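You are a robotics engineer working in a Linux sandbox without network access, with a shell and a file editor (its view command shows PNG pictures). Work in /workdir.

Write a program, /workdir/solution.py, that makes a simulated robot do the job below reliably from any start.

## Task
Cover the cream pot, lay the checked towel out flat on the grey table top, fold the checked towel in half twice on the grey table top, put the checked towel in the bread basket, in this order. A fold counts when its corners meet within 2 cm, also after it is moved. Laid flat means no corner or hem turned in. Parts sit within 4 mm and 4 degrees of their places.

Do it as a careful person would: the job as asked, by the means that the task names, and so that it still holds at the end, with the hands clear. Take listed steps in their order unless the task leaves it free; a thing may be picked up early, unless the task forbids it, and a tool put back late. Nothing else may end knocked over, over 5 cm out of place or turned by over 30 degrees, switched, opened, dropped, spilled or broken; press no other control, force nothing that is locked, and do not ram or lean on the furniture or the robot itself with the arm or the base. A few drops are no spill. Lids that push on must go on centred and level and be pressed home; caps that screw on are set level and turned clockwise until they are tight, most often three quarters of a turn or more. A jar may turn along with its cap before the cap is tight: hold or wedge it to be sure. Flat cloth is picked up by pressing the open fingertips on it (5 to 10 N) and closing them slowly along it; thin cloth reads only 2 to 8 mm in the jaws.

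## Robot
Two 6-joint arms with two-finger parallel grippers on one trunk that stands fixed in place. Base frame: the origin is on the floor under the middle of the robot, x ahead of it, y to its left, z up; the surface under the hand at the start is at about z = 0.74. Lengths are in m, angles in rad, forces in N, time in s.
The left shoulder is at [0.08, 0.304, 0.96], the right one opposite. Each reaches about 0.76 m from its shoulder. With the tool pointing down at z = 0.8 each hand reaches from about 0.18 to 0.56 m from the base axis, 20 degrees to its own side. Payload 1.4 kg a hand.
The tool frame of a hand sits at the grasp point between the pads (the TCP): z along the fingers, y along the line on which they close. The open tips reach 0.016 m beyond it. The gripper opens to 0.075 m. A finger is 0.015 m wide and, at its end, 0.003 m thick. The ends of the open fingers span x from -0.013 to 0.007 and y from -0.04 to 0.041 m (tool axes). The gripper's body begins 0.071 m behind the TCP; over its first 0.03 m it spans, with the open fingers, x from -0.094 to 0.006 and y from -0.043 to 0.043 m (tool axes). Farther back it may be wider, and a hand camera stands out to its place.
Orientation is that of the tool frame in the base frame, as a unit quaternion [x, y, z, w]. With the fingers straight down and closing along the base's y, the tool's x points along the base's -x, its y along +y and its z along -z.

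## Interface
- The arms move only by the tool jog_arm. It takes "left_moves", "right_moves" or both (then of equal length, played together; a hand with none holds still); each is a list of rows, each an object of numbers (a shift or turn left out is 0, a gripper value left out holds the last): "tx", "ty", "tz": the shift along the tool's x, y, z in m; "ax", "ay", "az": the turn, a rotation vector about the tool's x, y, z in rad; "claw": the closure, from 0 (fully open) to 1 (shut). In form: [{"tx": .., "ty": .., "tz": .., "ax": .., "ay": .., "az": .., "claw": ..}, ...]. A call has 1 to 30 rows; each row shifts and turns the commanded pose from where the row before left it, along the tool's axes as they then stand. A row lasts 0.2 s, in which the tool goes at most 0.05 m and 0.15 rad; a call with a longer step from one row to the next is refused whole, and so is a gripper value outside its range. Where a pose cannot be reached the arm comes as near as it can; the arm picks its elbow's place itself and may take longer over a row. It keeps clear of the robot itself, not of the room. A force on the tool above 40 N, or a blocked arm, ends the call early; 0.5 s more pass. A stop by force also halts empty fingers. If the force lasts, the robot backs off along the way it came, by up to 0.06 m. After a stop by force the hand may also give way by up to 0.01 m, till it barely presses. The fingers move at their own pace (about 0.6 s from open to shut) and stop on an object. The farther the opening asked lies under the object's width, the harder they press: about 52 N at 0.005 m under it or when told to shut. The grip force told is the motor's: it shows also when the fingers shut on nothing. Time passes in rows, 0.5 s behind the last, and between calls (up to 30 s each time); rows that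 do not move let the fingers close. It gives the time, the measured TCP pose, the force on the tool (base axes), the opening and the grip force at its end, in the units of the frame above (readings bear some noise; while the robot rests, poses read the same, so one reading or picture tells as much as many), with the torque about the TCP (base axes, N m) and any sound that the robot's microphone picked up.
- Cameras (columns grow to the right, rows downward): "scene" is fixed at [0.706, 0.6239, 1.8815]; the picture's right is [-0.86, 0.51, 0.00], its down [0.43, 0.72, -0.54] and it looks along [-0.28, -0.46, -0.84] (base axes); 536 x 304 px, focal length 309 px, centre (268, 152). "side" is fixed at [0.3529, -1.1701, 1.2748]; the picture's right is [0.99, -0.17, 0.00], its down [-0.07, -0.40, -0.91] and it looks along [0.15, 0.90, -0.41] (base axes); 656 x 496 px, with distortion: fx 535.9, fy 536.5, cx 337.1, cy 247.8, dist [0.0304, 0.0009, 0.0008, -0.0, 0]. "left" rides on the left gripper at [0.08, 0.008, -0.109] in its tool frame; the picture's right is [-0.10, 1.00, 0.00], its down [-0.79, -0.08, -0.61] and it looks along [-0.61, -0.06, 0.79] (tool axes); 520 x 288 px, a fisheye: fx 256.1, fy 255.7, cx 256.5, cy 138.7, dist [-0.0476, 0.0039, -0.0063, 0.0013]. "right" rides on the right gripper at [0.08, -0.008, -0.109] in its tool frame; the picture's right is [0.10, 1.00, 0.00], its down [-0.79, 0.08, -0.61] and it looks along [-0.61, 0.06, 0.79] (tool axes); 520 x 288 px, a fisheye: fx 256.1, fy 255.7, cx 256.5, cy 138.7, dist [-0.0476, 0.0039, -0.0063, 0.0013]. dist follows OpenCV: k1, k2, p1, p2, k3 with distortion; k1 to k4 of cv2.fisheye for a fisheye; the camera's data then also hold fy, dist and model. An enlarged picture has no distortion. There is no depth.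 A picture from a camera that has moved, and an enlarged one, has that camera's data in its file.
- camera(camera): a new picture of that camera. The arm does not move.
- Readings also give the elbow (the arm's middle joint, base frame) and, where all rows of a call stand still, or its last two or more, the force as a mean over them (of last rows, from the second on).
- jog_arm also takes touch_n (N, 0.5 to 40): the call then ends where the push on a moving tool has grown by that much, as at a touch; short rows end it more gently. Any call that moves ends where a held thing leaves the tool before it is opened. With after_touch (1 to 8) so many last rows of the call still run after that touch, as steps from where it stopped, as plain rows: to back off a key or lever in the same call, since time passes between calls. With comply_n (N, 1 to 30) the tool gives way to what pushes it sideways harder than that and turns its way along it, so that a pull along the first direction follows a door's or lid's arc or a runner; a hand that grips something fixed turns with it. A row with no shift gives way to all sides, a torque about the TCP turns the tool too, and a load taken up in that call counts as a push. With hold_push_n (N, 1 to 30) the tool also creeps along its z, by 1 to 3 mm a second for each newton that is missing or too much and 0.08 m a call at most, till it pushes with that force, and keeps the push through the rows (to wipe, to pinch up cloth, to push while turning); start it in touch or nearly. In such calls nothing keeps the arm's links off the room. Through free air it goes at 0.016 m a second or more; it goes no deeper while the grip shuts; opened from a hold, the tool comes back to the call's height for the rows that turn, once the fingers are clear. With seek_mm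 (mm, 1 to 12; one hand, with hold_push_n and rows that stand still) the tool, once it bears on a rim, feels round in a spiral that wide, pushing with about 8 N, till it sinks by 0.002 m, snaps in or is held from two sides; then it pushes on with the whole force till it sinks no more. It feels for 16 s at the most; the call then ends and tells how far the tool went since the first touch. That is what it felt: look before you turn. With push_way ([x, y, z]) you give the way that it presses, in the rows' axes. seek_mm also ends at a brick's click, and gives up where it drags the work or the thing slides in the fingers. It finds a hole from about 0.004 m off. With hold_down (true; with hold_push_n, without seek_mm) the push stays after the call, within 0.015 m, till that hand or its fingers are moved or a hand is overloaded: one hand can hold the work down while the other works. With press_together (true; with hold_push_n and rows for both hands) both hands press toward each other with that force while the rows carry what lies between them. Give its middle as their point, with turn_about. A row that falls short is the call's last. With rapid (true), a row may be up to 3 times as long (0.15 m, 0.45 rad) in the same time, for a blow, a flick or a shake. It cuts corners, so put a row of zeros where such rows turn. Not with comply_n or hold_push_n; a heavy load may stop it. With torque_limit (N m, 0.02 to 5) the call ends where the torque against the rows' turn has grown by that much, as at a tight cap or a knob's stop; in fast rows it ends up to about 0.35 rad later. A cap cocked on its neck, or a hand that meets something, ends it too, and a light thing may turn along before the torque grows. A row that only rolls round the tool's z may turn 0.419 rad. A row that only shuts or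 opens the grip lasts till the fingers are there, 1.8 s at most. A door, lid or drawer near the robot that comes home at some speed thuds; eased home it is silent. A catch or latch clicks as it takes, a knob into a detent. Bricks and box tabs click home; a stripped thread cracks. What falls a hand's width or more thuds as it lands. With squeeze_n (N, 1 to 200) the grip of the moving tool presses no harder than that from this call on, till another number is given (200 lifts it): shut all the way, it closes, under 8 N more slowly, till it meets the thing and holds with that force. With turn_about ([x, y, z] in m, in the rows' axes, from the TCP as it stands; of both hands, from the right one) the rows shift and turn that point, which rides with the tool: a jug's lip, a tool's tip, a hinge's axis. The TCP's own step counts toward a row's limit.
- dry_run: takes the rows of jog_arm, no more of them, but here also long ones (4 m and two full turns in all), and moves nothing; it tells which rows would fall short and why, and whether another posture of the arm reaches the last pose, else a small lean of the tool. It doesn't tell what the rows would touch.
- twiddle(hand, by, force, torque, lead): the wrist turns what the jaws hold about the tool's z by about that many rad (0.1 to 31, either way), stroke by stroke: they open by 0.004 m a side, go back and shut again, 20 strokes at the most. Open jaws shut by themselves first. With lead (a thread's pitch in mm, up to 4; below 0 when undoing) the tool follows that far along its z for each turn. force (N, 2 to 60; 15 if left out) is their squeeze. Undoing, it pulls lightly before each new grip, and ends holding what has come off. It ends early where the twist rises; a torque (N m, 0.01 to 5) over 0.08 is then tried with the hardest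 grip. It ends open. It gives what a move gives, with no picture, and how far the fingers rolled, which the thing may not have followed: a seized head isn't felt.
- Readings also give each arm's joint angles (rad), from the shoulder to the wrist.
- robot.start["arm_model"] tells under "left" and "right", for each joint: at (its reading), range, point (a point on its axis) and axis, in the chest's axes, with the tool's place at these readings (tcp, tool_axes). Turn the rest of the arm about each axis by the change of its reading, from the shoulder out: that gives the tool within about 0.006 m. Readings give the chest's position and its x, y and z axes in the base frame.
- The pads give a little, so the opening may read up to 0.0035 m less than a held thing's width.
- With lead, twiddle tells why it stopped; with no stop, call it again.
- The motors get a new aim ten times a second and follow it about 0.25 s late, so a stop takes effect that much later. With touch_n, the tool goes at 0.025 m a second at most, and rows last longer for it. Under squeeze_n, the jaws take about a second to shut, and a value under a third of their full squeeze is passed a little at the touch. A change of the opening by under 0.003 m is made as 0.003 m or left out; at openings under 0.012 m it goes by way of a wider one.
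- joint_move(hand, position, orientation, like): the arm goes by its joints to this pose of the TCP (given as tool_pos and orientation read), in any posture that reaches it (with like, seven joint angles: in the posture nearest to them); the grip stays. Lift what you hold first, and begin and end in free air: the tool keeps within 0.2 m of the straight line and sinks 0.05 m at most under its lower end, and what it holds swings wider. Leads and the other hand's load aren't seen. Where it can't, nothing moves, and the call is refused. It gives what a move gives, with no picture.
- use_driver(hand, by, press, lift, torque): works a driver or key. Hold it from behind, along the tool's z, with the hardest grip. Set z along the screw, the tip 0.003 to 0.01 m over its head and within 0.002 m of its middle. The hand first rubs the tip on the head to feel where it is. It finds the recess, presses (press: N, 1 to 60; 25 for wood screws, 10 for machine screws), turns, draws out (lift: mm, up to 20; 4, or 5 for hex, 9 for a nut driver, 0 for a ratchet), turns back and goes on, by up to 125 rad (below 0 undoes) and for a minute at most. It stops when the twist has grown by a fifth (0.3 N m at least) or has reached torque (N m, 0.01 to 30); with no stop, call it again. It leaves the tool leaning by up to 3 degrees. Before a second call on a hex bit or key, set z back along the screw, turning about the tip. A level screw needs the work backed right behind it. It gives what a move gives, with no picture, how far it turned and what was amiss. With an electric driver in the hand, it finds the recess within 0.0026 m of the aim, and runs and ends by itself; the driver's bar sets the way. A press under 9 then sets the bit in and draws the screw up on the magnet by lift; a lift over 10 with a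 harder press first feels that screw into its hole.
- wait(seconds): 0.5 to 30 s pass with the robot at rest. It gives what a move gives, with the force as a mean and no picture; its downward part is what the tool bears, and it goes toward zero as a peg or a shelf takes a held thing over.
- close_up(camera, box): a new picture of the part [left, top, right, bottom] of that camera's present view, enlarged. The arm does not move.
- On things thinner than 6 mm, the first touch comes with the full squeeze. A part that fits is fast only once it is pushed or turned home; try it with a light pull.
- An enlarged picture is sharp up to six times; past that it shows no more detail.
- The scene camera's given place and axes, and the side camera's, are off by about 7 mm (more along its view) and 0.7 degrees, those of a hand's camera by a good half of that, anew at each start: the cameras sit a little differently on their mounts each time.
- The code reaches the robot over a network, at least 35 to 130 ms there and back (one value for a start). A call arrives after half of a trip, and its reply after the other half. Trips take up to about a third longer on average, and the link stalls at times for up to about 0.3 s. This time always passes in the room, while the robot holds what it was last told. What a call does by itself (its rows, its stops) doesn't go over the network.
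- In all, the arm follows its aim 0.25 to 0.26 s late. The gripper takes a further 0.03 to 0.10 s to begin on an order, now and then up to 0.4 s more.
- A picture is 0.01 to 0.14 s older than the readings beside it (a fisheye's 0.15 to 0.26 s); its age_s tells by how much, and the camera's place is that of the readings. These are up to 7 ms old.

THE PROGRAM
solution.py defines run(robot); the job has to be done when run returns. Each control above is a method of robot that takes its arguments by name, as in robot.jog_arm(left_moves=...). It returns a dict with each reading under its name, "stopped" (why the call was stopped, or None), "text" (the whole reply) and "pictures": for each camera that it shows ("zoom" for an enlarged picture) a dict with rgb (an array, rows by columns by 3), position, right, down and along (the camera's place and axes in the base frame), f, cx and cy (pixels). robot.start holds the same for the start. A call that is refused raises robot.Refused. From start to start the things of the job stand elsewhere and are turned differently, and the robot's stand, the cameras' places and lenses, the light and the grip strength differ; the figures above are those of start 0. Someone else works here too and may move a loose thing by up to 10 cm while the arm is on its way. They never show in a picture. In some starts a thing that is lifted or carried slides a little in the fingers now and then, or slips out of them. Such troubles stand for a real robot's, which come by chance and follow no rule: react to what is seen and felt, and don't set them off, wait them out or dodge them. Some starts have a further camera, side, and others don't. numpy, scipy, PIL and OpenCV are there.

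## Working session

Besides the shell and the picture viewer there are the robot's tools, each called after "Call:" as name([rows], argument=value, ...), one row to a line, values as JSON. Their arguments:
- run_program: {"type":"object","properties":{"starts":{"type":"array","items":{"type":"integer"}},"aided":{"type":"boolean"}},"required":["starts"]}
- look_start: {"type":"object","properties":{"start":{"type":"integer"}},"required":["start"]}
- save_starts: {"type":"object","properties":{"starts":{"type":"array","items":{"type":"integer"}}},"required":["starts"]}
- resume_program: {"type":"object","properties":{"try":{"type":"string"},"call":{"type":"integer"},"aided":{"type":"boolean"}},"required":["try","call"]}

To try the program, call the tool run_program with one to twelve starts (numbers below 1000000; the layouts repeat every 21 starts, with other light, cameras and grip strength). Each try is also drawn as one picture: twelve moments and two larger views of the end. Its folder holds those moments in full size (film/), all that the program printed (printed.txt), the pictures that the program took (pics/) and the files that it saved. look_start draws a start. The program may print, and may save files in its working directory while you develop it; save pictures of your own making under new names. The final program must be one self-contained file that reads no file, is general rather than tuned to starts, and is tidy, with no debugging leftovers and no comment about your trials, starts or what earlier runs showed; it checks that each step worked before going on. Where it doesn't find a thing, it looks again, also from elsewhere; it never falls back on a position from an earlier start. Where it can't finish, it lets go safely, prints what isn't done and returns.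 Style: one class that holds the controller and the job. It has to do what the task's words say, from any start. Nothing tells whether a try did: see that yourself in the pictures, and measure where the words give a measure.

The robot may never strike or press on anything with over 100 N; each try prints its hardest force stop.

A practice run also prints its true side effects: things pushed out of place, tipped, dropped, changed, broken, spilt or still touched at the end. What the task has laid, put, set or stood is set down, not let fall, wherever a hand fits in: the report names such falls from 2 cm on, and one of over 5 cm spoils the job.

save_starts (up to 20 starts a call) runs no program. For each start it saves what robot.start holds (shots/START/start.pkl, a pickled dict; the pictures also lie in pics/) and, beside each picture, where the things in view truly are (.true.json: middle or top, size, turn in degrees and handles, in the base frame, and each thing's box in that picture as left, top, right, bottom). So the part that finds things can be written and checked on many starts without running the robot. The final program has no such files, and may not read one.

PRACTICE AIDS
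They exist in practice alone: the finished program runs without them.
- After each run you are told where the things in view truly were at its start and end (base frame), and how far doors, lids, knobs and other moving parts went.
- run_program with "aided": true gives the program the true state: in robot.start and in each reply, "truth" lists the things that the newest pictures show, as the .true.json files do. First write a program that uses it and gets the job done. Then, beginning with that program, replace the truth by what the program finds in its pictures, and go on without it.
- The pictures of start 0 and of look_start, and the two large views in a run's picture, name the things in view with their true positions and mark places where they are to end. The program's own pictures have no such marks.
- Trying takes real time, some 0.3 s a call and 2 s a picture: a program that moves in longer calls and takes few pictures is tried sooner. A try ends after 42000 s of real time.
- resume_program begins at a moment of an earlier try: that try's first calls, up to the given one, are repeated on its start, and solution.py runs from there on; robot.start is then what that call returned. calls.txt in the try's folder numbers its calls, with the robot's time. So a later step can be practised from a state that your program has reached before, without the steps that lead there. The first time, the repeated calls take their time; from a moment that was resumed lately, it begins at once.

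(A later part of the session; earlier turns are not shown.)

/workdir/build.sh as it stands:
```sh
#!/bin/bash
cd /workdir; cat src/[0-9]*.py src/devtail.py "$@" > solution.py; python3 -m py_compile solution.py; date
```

```bash
cd /workdir; cat tmp/g3.py; cat tmp/pp.py | head -60; cat v.sh; cat tmp/fl.py
```

```text
def pairs(C): return [mm(C[a]-C[b]) for a,b in ((0,3),(1,2),(0,1),(2,3))]
def watch(J,R):
    base=J.note
    def note(*a):
        if a[0]=='folded':
            towel=a[1]; C=fresh(J,R); R.say('FOLDED',round(towel.area,3),(a[2]*1000).round(1),'GAP',pairs(C))
            dev_zoom(J,'scene',at_height(towel.points.mean(0),.75),.27 if towel.area>.4 else .17); return
        if a[0]=='ridge':
            for h in a[1:]: J.look(h)
            R.say('RIDGE',[round(J.opening(h),4) for h in a[1:]],[J.fingertips(h) for h in a[1:]]); R.towel(); return
        if a[0]=='shot2' and a[1]=='lifted': return
        base(*a)
    J.note=note
def stepwise(J,R,steps):
    def gather(places,width,rise):
        C0=true(J,R)
        for x in steps:
            J.bear({h:[J.aimed[h]] for h in places},1-x/FULL_OPENING)
            R.say('step',[(round(J.opening(h)*1000,1),J.state[h+'_force'],round(J.unevenness(h),2)) for h in places],mm((true(J,R)-C0)[:,:2]))
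            for h in places: J.look(h,[170,50,350,150])
        J.move({h:[shifted(p,rise=rise)] for h,p in places.items()},pace=.02); return all(map(J.holds,places))
    J.gather=gather
def experiment(R):
    J,s=restore(R); watch(J,R)
    t=J.fold_lengthwise(J.overlook()); R.say('STRIP')
    pass
    t=J.fold_across(t); J.put_in_basket(t)
def true(J,R):
    t=next((t for t in R.log[-1][2].get('truth',[]) if t['name']=='checked towel'),None)
    if t is None: J.look('scene'); t=R.th['checked towel']
    return np.array(t['own_corners'])
def mm(x): return (np.array(x)*1000).round().astype(int).tolist()
def cant_of(J,h,d):
    y=J.pose(h)[1][:,1]; return round(float(np.degrees(y[2]*np.sign(y[:2]@d))),1)
def hold(J,hands,claws,force,**k):
    down=np.mean([-UP@J.aimed[h][1] for h in hands],0)
    J.follow({h:[J.aimed[h]]*len(claws) for h in hands},claws,hold_push_n=force,push_way=unit(down).tolist(),**k)
def shut(J,places,w,force,steps=1,end=0.):
    c=1-w/FULL_OPENING; hold(J,places,[c]*(2 if force<9 else 5)+list(np.linspace(c,1-end/FULL_OPENING,steps+1)[1:]),force)
def undo(J,places,w,force=7):
    J.move({h:[shifted(p,rise=-.008)] for h,p in places.items()},pace=.012)
    J.follow({h:[J.aimed[h]] for h in places},1-min(w+.004,.075)/FULL_OPENING)
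    J.move({h:[shifted(p,rise=.03)] for h,p in places.items()},pace=.02)
def lever(J,h):
    """where the load bears, along the tool's y, from the fingertips' middle"""
    ax=J.pose(h)[1]; F=np.array(J.state[h+'_force'])@ax; T=np.array(J.state[h+'_ft_torque'])@ax
    return (T[0]+FINGERTIP[2]*F[1])/min(F[2],-3)
def roll(J,h,a):
    p,ax=J.aimed[h]; new=ax@turn([a,0,0]); return (p+(ax-new)@FINGERTIP,new)
def level(J,R,hands,w,force,n=4,gain=.018):
    c=1-w/FULL_OPENING; hold(J,hands,[c]*3,force)
    for _ in range(n):
        im={h:np.clip(lever(J,h)/(w/2+.002),-1,1) for h in hands}; R.say('  level',{h[0]:(round(im[h],2),J.state[h+'_force'][2],round(float(np.degrees(J.pose(h)[1][2,1])),1)) for h in hands})
        if max(map(abs,im.values()))<.3: break
        down=np.mean([-UP@J.aimed[h][1] for h in hands],0)
        J.follow({h:[roll(J,h,-gain*im[h]*(abs(im[h])>.15))]*2 for h in hands},hold_push_n=force,push_way=unit(down).tolist())
#!/bin/bash
cd /workdir; echo "V=$2" > tmp/v.py; ./build.sh tmp/st.py tmp/base.py tmp/pp.py tmp/v.py $1
def shape(J,R,tag):
    t=next((t for t in R.log[-1][2].get('truth',[]) if t['name']=='checked towel'),None)
    if t is None: J.look('scene'); t=R.th['checked towel']
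    C=np.array(t['own_corners']); T=np.c_[J.on_table(C),C[:,2]-.74]
    H={h:J.fingertips(h) for h in HANDS}; far=[int(norm(C-H[h]).argmin()) for h in HANDS]; near=[3-i for i in far]
    R.say('SHAPE',tag,'open',t['lies_open'],'sides',(norm(C[far]-C[near])*1000).round(),'near hem',round(norm(C[near[0]]-C[near[1]])*1000),'near',(T[near]*1000).round().tolist(),'far x',(T[far,0]*1000).round(),'hands',[(np.r_[J.on_table(H[h])[0],H[h][2]-.74]*1000).round().tolist() for h in HANDS],[round(J.opening(h),4) for h in HANDS])
def prepare(R):
    J,s=restore(R)
    for h in HANDS:
        J.place[h][4:]=0; J.backward[h]=bool(wrap(J.place[h][3]-J.table_turn)*SIDE[h]>0)
    R.say(J.backward,J.place); return J
def trial(J,R,tag,apart,course,yaws=(.75,.6),rest=5,shot=True,**options):
    centre=min(J.centre,TABLE_HALF[1]-.035-apart/2)
    steps=[J.span_places(a,centre,h,apart,np.interp(h,[.04,.15],yaws)) for a,h in course]
    pre=J.span_places(min(course[0][0],-.1),centre,.25,apart-.01,yaws[1])
    J.move({h:([pre[h]] if J.place[h][2]<.9 else [])+[steps[0][h]] for h in HANDS},pace=.04,rest=rest)
    J.check_hold(HANDS); shape(J,R,'  hang')
    J.move({h:[s[h] for s in steps[1:]] for h in HANDS},**options)
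    shape(J,R,tag)
    if shot: dev_zoom(J,'scene',at_height(J.spot(-.2,centre),.74),.3)
    J.check_hold(HANDS)
def regain(J,R):
    J.recover(); 
    for _ in range(4):
        towel=J.overlook(); hems=J.long_hems(towel)
        if not hems: raise RuntimeError('no hem')
        good=[h for h in hems if h.far and h.clean]; J.take_hem((good or hems)[0])
        if good: return
        J.lay(.43,[(-.01,.325),(-.25,.235),(-.25,.15),(-.21,.03)],pace=.025); J.let_go(HANDS)
```

```bash
cd /workdir; python3 tmp/rounds.py 028 2>&1 | head -150; cat tmp/a8.py; cat tmp/sub.py; cat tmp/state.py
```

```text
84 layout 0 =0.23@72 
  91s ] s0.587 s0.434 toward(130) =0.71@142 
  214s (1.08,T,T),(0.66,F,F),(0.55,F, s0.431 away(159) =0.89@171 
  262s (0.97,F,T),(0.84,T,F)] [173] TROUBLE the towel lies out of reach =0.89@186 
  282s (0.96,F,T),(0.85,T,T)] s0.431 away(203) =0.83@215 
  328s (0.91,F,T),(0.77,T,F)] s0.416 toward(232) =0.52@244 
  381s (0.45,F,F)] s0.421 toward(262) =0.58@274 
  420s (0.54,T,F)] s0.425 toward(291) =0.62@303 
  465s (0.96,T,T)] s0.42 away(320) =0.86@332 
  515s (0.86,T,F),(0.84,F,T)] s0.426 toward(365) =0.76@377 
  580s (1.06,T,T),(0.67,F,F)] s0.422 away(394) =0.87@406 
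  628s (0.94,F,T),(0.67,T,F)]
85 layout 1 =0.2@70 
  87s ] s0.571 s0.415 toward(129) =0.62@141 
  212s (0.47,T,T)] s0.429 away(168) =0.96@180 
  274s (0.99,F,F),(0.98,T,T)] s0.442 away(199) =0.96@211 
  322s (0.97,F,F),(0.91,T,T)] s0.434 away(228) =0.96@240 
  365s (0.87,T,F),(0.76,F,F)] s0.422 toward(258) =0.73@270 
  418s (1.02,T,T),(0.6,F,T),(0.47,F,F s0.42 away(288) =0.91@300 
  468s (0.89,F,T),(0.79,T,F)] s0.427 toward(318) =0.75@330 
  514s (1.03,T,T)] s0.422 away(349) =0.97@361 
  565s (0.82,F,F),(0.81,T,F)] s0.429 toward(379) =0.71@391 
  608s (0.82,T,F)] s0.404 toward(409) =0.74@421 
  657s (1.07,T,T),(0.57,F,F),(0.36,F,
86 layout 2 =0.19@70 
  88s ] s0.578 s0.428 toward(129) =0.75@141 
  211s (0.96,T,T),(0.79,F,F)] s0.429 away(168) =0.81@180 
  277s (0.55,T,F),(0.53,F,T)] s0.441 toward(199) =0.69@211 
  328s (1.03,T,T),(0.65,F,F)] s0.436 away(229) =0.94@241 
  378s (0.87,F,F),(0.66,T,F)] s0.404 toward(266) =0.68@278 
  434s (0.46,T,T)] s0.435 away(295) =0.95@307 
  [307] FLAT aim {L5.7,R9.6} m{L-3.8,R-1.3} m{L-0.5} 
  [338] FOLDED 0.544 [22.2 15.6] GAP [[24,-28,8],[44,-9,-3],[-20,-475,6],[0,456,5]] aim {L-5.2} m{L-1.0} 
  [368] FOLDED 0.291 [34.2 21.4] GAP [[39,2,-16],[8,-9,4],[43,-43,-6],[-12,54,-14]] scooped 0.0031 
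  [395] FOLDED 0.299 [32.6 32.7] GAP [[7,-52,-3],[-2,3,8],[-56,-46,-12],[65,-9,1]] [404] DONE
88 layout 4 =0.19@75 
  102s ] s0.561 [122] TROUBLE the towel's corner is not in view =0.35@134 
  210s ] s0.554 [162] TROUBLE a move fell short (out of reach) =0.42@174 
  290s ] s0.574 s0.415 toward(232) =0.67@244 
  416s (0.82,T,T)] s0.427 away(262) =0.83@274 
  465s (0.63,T,F),(0.35,F,F)] s0.433 toward(292) =0.74@304 
  514s (0.97,T,F),(0.86,F,T)] s0.421 toward(322) =0.74@334 
  570s (1.08,T,T),(0.93,F,F)] s0.438 away(352) =0.86@364 
  619s (0.87,T,F),(0.59,F,T)] s0.444 toward(382) =0.75@394 
  670s (0.99,T,F),(0.74,F,F)]
89 layout 5 =0.23@72 
  90s ] s0.481 [129] TROUBLE a move fell short (out of reach) =0.22@146 
  223s ] s0.562 s0.419 toward(205) =0.65@217 
  357s (0.98,T,T),(0.42,F,F)] s0.43 away(235) =0.96@247 
  [247] FLAT aim {L-0.5,R2.9} m{L1.8,R-6.5} m{R1.5} 
  [278] FOLDED 0.582 [27.1 17.5] GAP [[-42,4,5],[-56,23,-9],[26,453,5],[-12,-472,9]] aim {L-0.9} m{L0.4} 
  [308] FOLDED 0.3 [39.1 24.3] GAP [[-10,19,7],[-85,21,11],[6,8,5],[69,-10,-9]] scooped 0.0032 
  [335] FOLDED 0.296 [42.7 29. ] GAP [[16,-12,1],[19,76,12],[11,4,1],[-14,-92,-12]] [344] DONE
90 layout 6 =0.21@106 
  127s ] s0.549 [151] TROUBLE a move fell short (out of reach) =0.38@163 
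  237s ] [188] TROUBLE the towel has slipped from the jaws =0.33@205 
  320s ] s0.583 s0.438 toward(263) =0.69@275 
  441s (0.88,T,T)] s0.442 away(292) =0.95@304 
  488s (1.04,T,T)] s0.442 away(321) =0.92@333 
  [333] FLAT aim {L2.9,R8.7} m{L-5.7,R-2.3} m{L1.7,R-2.5} m{R-1.2} 
  [372] FOLDED 0.538 [24.7 17.4] GAP [[-42,9,0],[-2,12,-5],[1,469,0],[-41,-472,5]] aim {L4.9} m{L-2.9} m{L0.7} 
  [410] FOLDED 0.317 [92.4 88.5] GAP [[22,98,2],[-171,75,9],[200,27,-7],[-7,-4,0]] [414] TROUBLE the corners of the fold do not meet =0.31@432 
  672s ]
92 layout 8 [41] TROUBLE lid a move fell short (stopped in row 5 (left hand): the held thing left the tool; the commanded pose  =0.21@89 
  117s ] s0.511 s0.443 toward(149) =0.36@161 
  239s ] s0.554 s0.428 toward(201) =0.33@213 
  338s ] s0.5 s0.422 toward(255) =0.54@267 
  436s ] s0.504 [308] TROUBLE the towel has slipped from the jaws =0.3@325 
  556s ] [346] TROUBLE a move fell short (out of reach) =0.29@357 
  610s ] s0.574 s0.418 toward(418) =0.72@430 
  736s (1.01,T,T)]
93 layout 9 =0.21@75 
  96s ] s0.559 s0.445 toward(133) =0.37@145 
  231s ] s0.501 s0.468 toward(186) =0.36@198 
  330s ] s0.557 s0.448 toward(239) =0.39@251 
  428s ] s0.544 s0.458 toward(292) =0.33@304 
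  531s ] s0.549 s0.481 s0.55 [370] TROUBLE the towel's corner is not in view =0.23@382 
  673s ]
96 layout 12 =0.21@71 
  87s ] s0.581 s0.424 toward(128) =0.7@140 
  212s (0.56,T,T),(0.42,F,F)] s0.43 away(158) =0.97@170 
  261s (0.9,F,F),(0.82,T,F)] s0.42 toward(187) =0.68@199 
  308s (0.88,T,T),(0.46,F,F)] s0.425 away(217) =0.94@229 
  353s (0.87,T,T),(0.79,F,F)] s0.437 away(246) =0.98@258 
  399s (0.89,T,T)] s0.424 away(276) =0.98@288 
  446s (1.01,T,T)] s0.42 toward(313) =0.75@325 
  509s (0.98,T,T),(0.76,F,F)] s0.432 away(343) =0.95@355 
  554s (1.07,F,T),(0.84,T,F)] s0.423 toward(381) =0.61@393 
  608s (0.72,T,T)] s0.43 away(411) =0.93@423 
  658s (0.9,F,F),(0.71,T,F)]
97 layout 13 =0.23@72 
  90s ] s0.466 s0.462 toward(112) =0.3@124 
  192s (0.51,T,T),(0.32,F,F)] s0.44 away(143) =0.31@155 
  247s (0.38,T,F)] s0.443 toward(173) =0.3@185 
  296s ] s0.504 s0.48 toward(242) =0.43@254 
  425s ] s0.46 s0.48 s0.466 toward(311) =0.34@323 
  550s ] s0.47 s0.466 toward(381) =0.32@393 
  683s ]
99 layout 15 =0.21@77 
  101s ] [97] TROUBLE the towel lies out of reach =0.36@109 
  154s ] s0.568 s0.421 toward(168) =0.74@180 
  281s (1.06,T,T),(0.32,F,F)] s0.435 away(197) =0.9@209 
  330s (0.66,T,F)] s0.434 toward(227) =0.68@239 
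  379s (0.56,F,F),(0.34,T,F)] [249] TROUBLE the towel lies out of reach =0.67@263 
  415s (0.72,T,T)] s0.431 away(282) =0.86@294 
  464s (0.96,T,T),(0.64,T,F)] s0.441 away(320) =0.83@332 
  523s (0.86,T,T),(0.56,T,F),(0.4,F,F s0.428 away(364) =0.82@376 
  590s (0.82,T,T),(0.47,F,F)] [393] TROUBLE the towel has slipped from the jaws =0.25@410 
  649s ]
102 layout 18 [44] TROUBLE lid a move fell short (stopped in row 4 (left hand): the held thing left the tool; the commanded pose  =0.22@92 
  115s ] s0.417 toward(133) =0.29@145 
  213s (0.33,T,F)] [158] TROUBLE a move fell short (stopped in row 3 (left hand): the force on the tool passed its limit at 40 N (the r =0.29@170 
  249s ] s0.455 s0.42 toward(227) =0.29@239 
  378s ] s0.485 s0.395 toward(296) =0.47@308 
  500s (0.48,T,T)] s0.42 away(325) =0.84@337 
  545s (0.93,T,F)] s0.441 toward(355) =0.76@367 
  591s (1.06,T,T),(0.38,F,F)] s0.418 away(385) =0.83@397 
  640s (0.82,F,T),(0.72,T,F)]
import sys,re; sys.path.insert(0,'.')
from dev import *
tw=lambda r:next((t for t in r.get('truth',[]) if t['name']=='checked towel'),None)
rows=[]
for run in sys.argv[1:]:
  for f in sorted(glob.glob(f'runs/{run}_*/log.pkl')):
    L=pickle.load(open(f,'rb')); kind='seen'; held=None; lines=open(f[:-7]+'out.txt').read().replace('np.float64','').split('\n')
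    for q,l in enumerate(lines):
        m=re.match(r'\[(\d+) (\d+)s \d+r\]\s+(.*)',l)
        if not m: continue
        i,x=int(m[1]),m[3]
        if x.startswith('ROUND'): kind='hem' if not x.split(' ',2)[2].startswith('[]') else 'any'; held=None
        if x.startswith('pinched') and kind=='any' and held is None: kind='heap'
        if x.startswith('shot tail'): kind='tailH' if kind=='heap' else 'tailC'
        if x.startswith('shot apex'): kind='apex'
        m=re.match(r'corner (\w+) \[\s*(\S+)\s+(\S+)\s*\] (\S+)',x)
        if m:
            t=next(tw(L[j][2]) for j in range(i,0,-1) if tw(L[j][2])); C=np.array(t['own_corners']); d=S.norm(C[:,:2]-[float(m[2]),float(m[3])]); o=d.argsort()
            op=next((re.search(r'0\.\d+',z.split('pinched')[1])[0] for z in lines[q+1:q+2] if 'pinched' in z),'-')
            rows.append((kind,f[5:-8].replace('_start',':'),i,m[1][0],float(m[4]),round(d[o[0]]*1000),round(d[o[1]]*1000),int(o[0]),op,held)); held=(int(o[0]),round(d[o[0]]*1000))
for k in ('any','tailH','tailC','apex'):
    print(k); print(*[f'{r[1][1:]}@{r[2]}{r[3]} lk{r[4]:.2f} d{r[5]}/{r[6]} c{r[7]} w{r[8][3:]} prev{r[9]}' for r in sorted(rows,key=lambda r:r[4]) if r[0]==k],sep='\n')
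h=[r for r in rows if r[0]=='hem']; print('hem',len(h),[(r[1][1:],r[2],r[4],r[5],r[6]) for r in h if r[5]>20 or r[6]<50])
def sub(f,a,b):
    f='/workdir/src/'+f; s=open(f).read(); assert s.count(a)==1,(f,s.count(a),a); open(f,'w').write(s.replace(a,b))
def method(f,name,new):
    """replace a method (with decorators) by new text"""
    import re
    f='/workdir/src/'+f; s=open(f).read()
    m=re.search(r'(    @staticmethod\n)?    def '+name+r'\(.*?\n(?=    def |    @|    # ---|\Z)',s,re.S); assert m,name
    open(f,'w').write(s[:m.start()]+(new.strip('\n')+'\n\n' if new.strip() else '')+s[m.end():])
"""state.py RUN_START... -> tmp/st.py with the job's state for resumes (keyed by layout)"""
import sys; sys.path.insert(0,'.')
from dev import *
import base64,zlib
out={}
for run in sys.argv[1:]:
    L=log(run); res=os.path.exists(f'runs/{run}/start.pkl')
    if not os.path.exists(f'runs/{run}/job.pkl'): J,V,L=scene_job(run)
    st=dict(pickle.load(open(f'runs/{run}/start.pkl','rb')) if res else L[0][2]); st['pictures']={c:{**p,'rgb':p['rgb'].shape} for c,p in st['pictures'].items()}; st.pop('truth',None); st.pop('text',None)
    f=f'runs/{run}/job.pkl'
    keys='joint_error base_error mount table_middle table_turn pot lid basket basket_edge board_edge centre'.split()
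    d=pickle.load(open(f,'rb')) if os.path.exists(f) else {k:getattr(J,k) for k in keys}
    if not os.path.exists(f):
        import re; txt=open(f'runs/{run}/out.txt').read(); num=lambda k:np.array(re.findall(r'r\] '+k+r' \[([^\]]*)\]',txt)[-1].split(),float)
        t=num('table'); d.update(table_middle=t[:2],table_turn=t[2],basket=num('basket'))
    out[run]=(st,d,[(r['time_s'],list(r['left_tool_pos'])) for n,k,r in L if 'left_tool_pos' in r])
open('tmp/st.py','w').write('import base64,zlib\nSTATES=pickle.loads(zlib.decompress(base64.b64decode(%r)))\n'%base64.b64encode(zlib.compress(pickle.dumps(out))))
```

```bash
cd /workdir; export OMP_NUM_THREADS=1; cat tmp/a1.py; python3 tmp/a1.py 028 2>&1 | cut -c1-220 | head -50; cat tmp/p4.py
```

```text
import sys,re; sys.path.insert(0,'.')
from dev import *
np.set_printoptions(precision=0,suppress=True)
run=sys.argv[1]
def tw(r): return next((t for t in r.get('truth',[]) if t['name']=='checked towel'),None)
for s in sys.argv[2:]:
    L=pickle.load(open(f'runs/{run}_start{s}/log.pkl','rb')); J=job(L[0][2]); J.__dict__.update(pickle.load(open(f'runs/{run}_start{s}/job.pkl','rb')))
    txt=open(f'runs/{run}_start{s}/out.txt').read()
    for m in re.finditer(r'\[(\d+) [^]]*\] LAY (\S+) away',txt):
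        i=int(m[1]); res=re.search(r'towel \[\[.*\]\] (\S+) ',txt[m.end():]); o=[]
        for j in (i,i+1,i+2):
            J.state=L[j][2]; H=[J.fingertips(h) for h in S.HANDS]; o.append(round(1000*S.norm(H[0]-H[1])))
        J.state=L[i+1][2]; t=tw(L[i+1][2]); g=''
        if t:
            C=np.array(t['own_corners']); H=[J.fingertips(h) for h in S.HANDS]; far=[int(S.norm(C-p).argmin()) for p in H]; near=[3-k for k in far]
            g=f"far {1000*S.norm(C[far[0]]-C[far[1]]):.0f} near {1000*S.norm(C[near[0]]-C[near[1]]):.0f} sides {1000*S.norm(C[far]-C[near])} nearrel {[(1000*(C[n]-p)).round().astype(int).tolist() for n,p in zip(near,H)]}"
        print(s,i,res[1],'stop' if L[i][2]['stopped'] else '    ',o,[round(1000*J.opening(h),1) for h in S.HANDS],g)
import sys; sys.path.insert(0,'.')
from dev import *
ims=[]; cols=int(sys.argv[2])
for a in sys.argv[3:]:
    s,ii=a.split(':'); J,V,L=any_job(f'{sys.argv[1]}_start{s}')
    for i in ii.split(','):
        try:
            t,C=towel_at(J,V,L,int(i)); ims.append(label(show_towel(t,pts=C),f'{s}:{i} a={t.area:.2f}'))
        except RuntimeError as e: print(s,i,e)
mont(ims,'tmp/m.png',cols,1560//cols)
```

```bash
cd /workdir; export OMP_NUM_THREADS=1; python3 tmp/p4.py 028 4 84:171,215,332,406 99:209,294,332,376 102:337,397 88:274,364
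```

```text
(no output)
```

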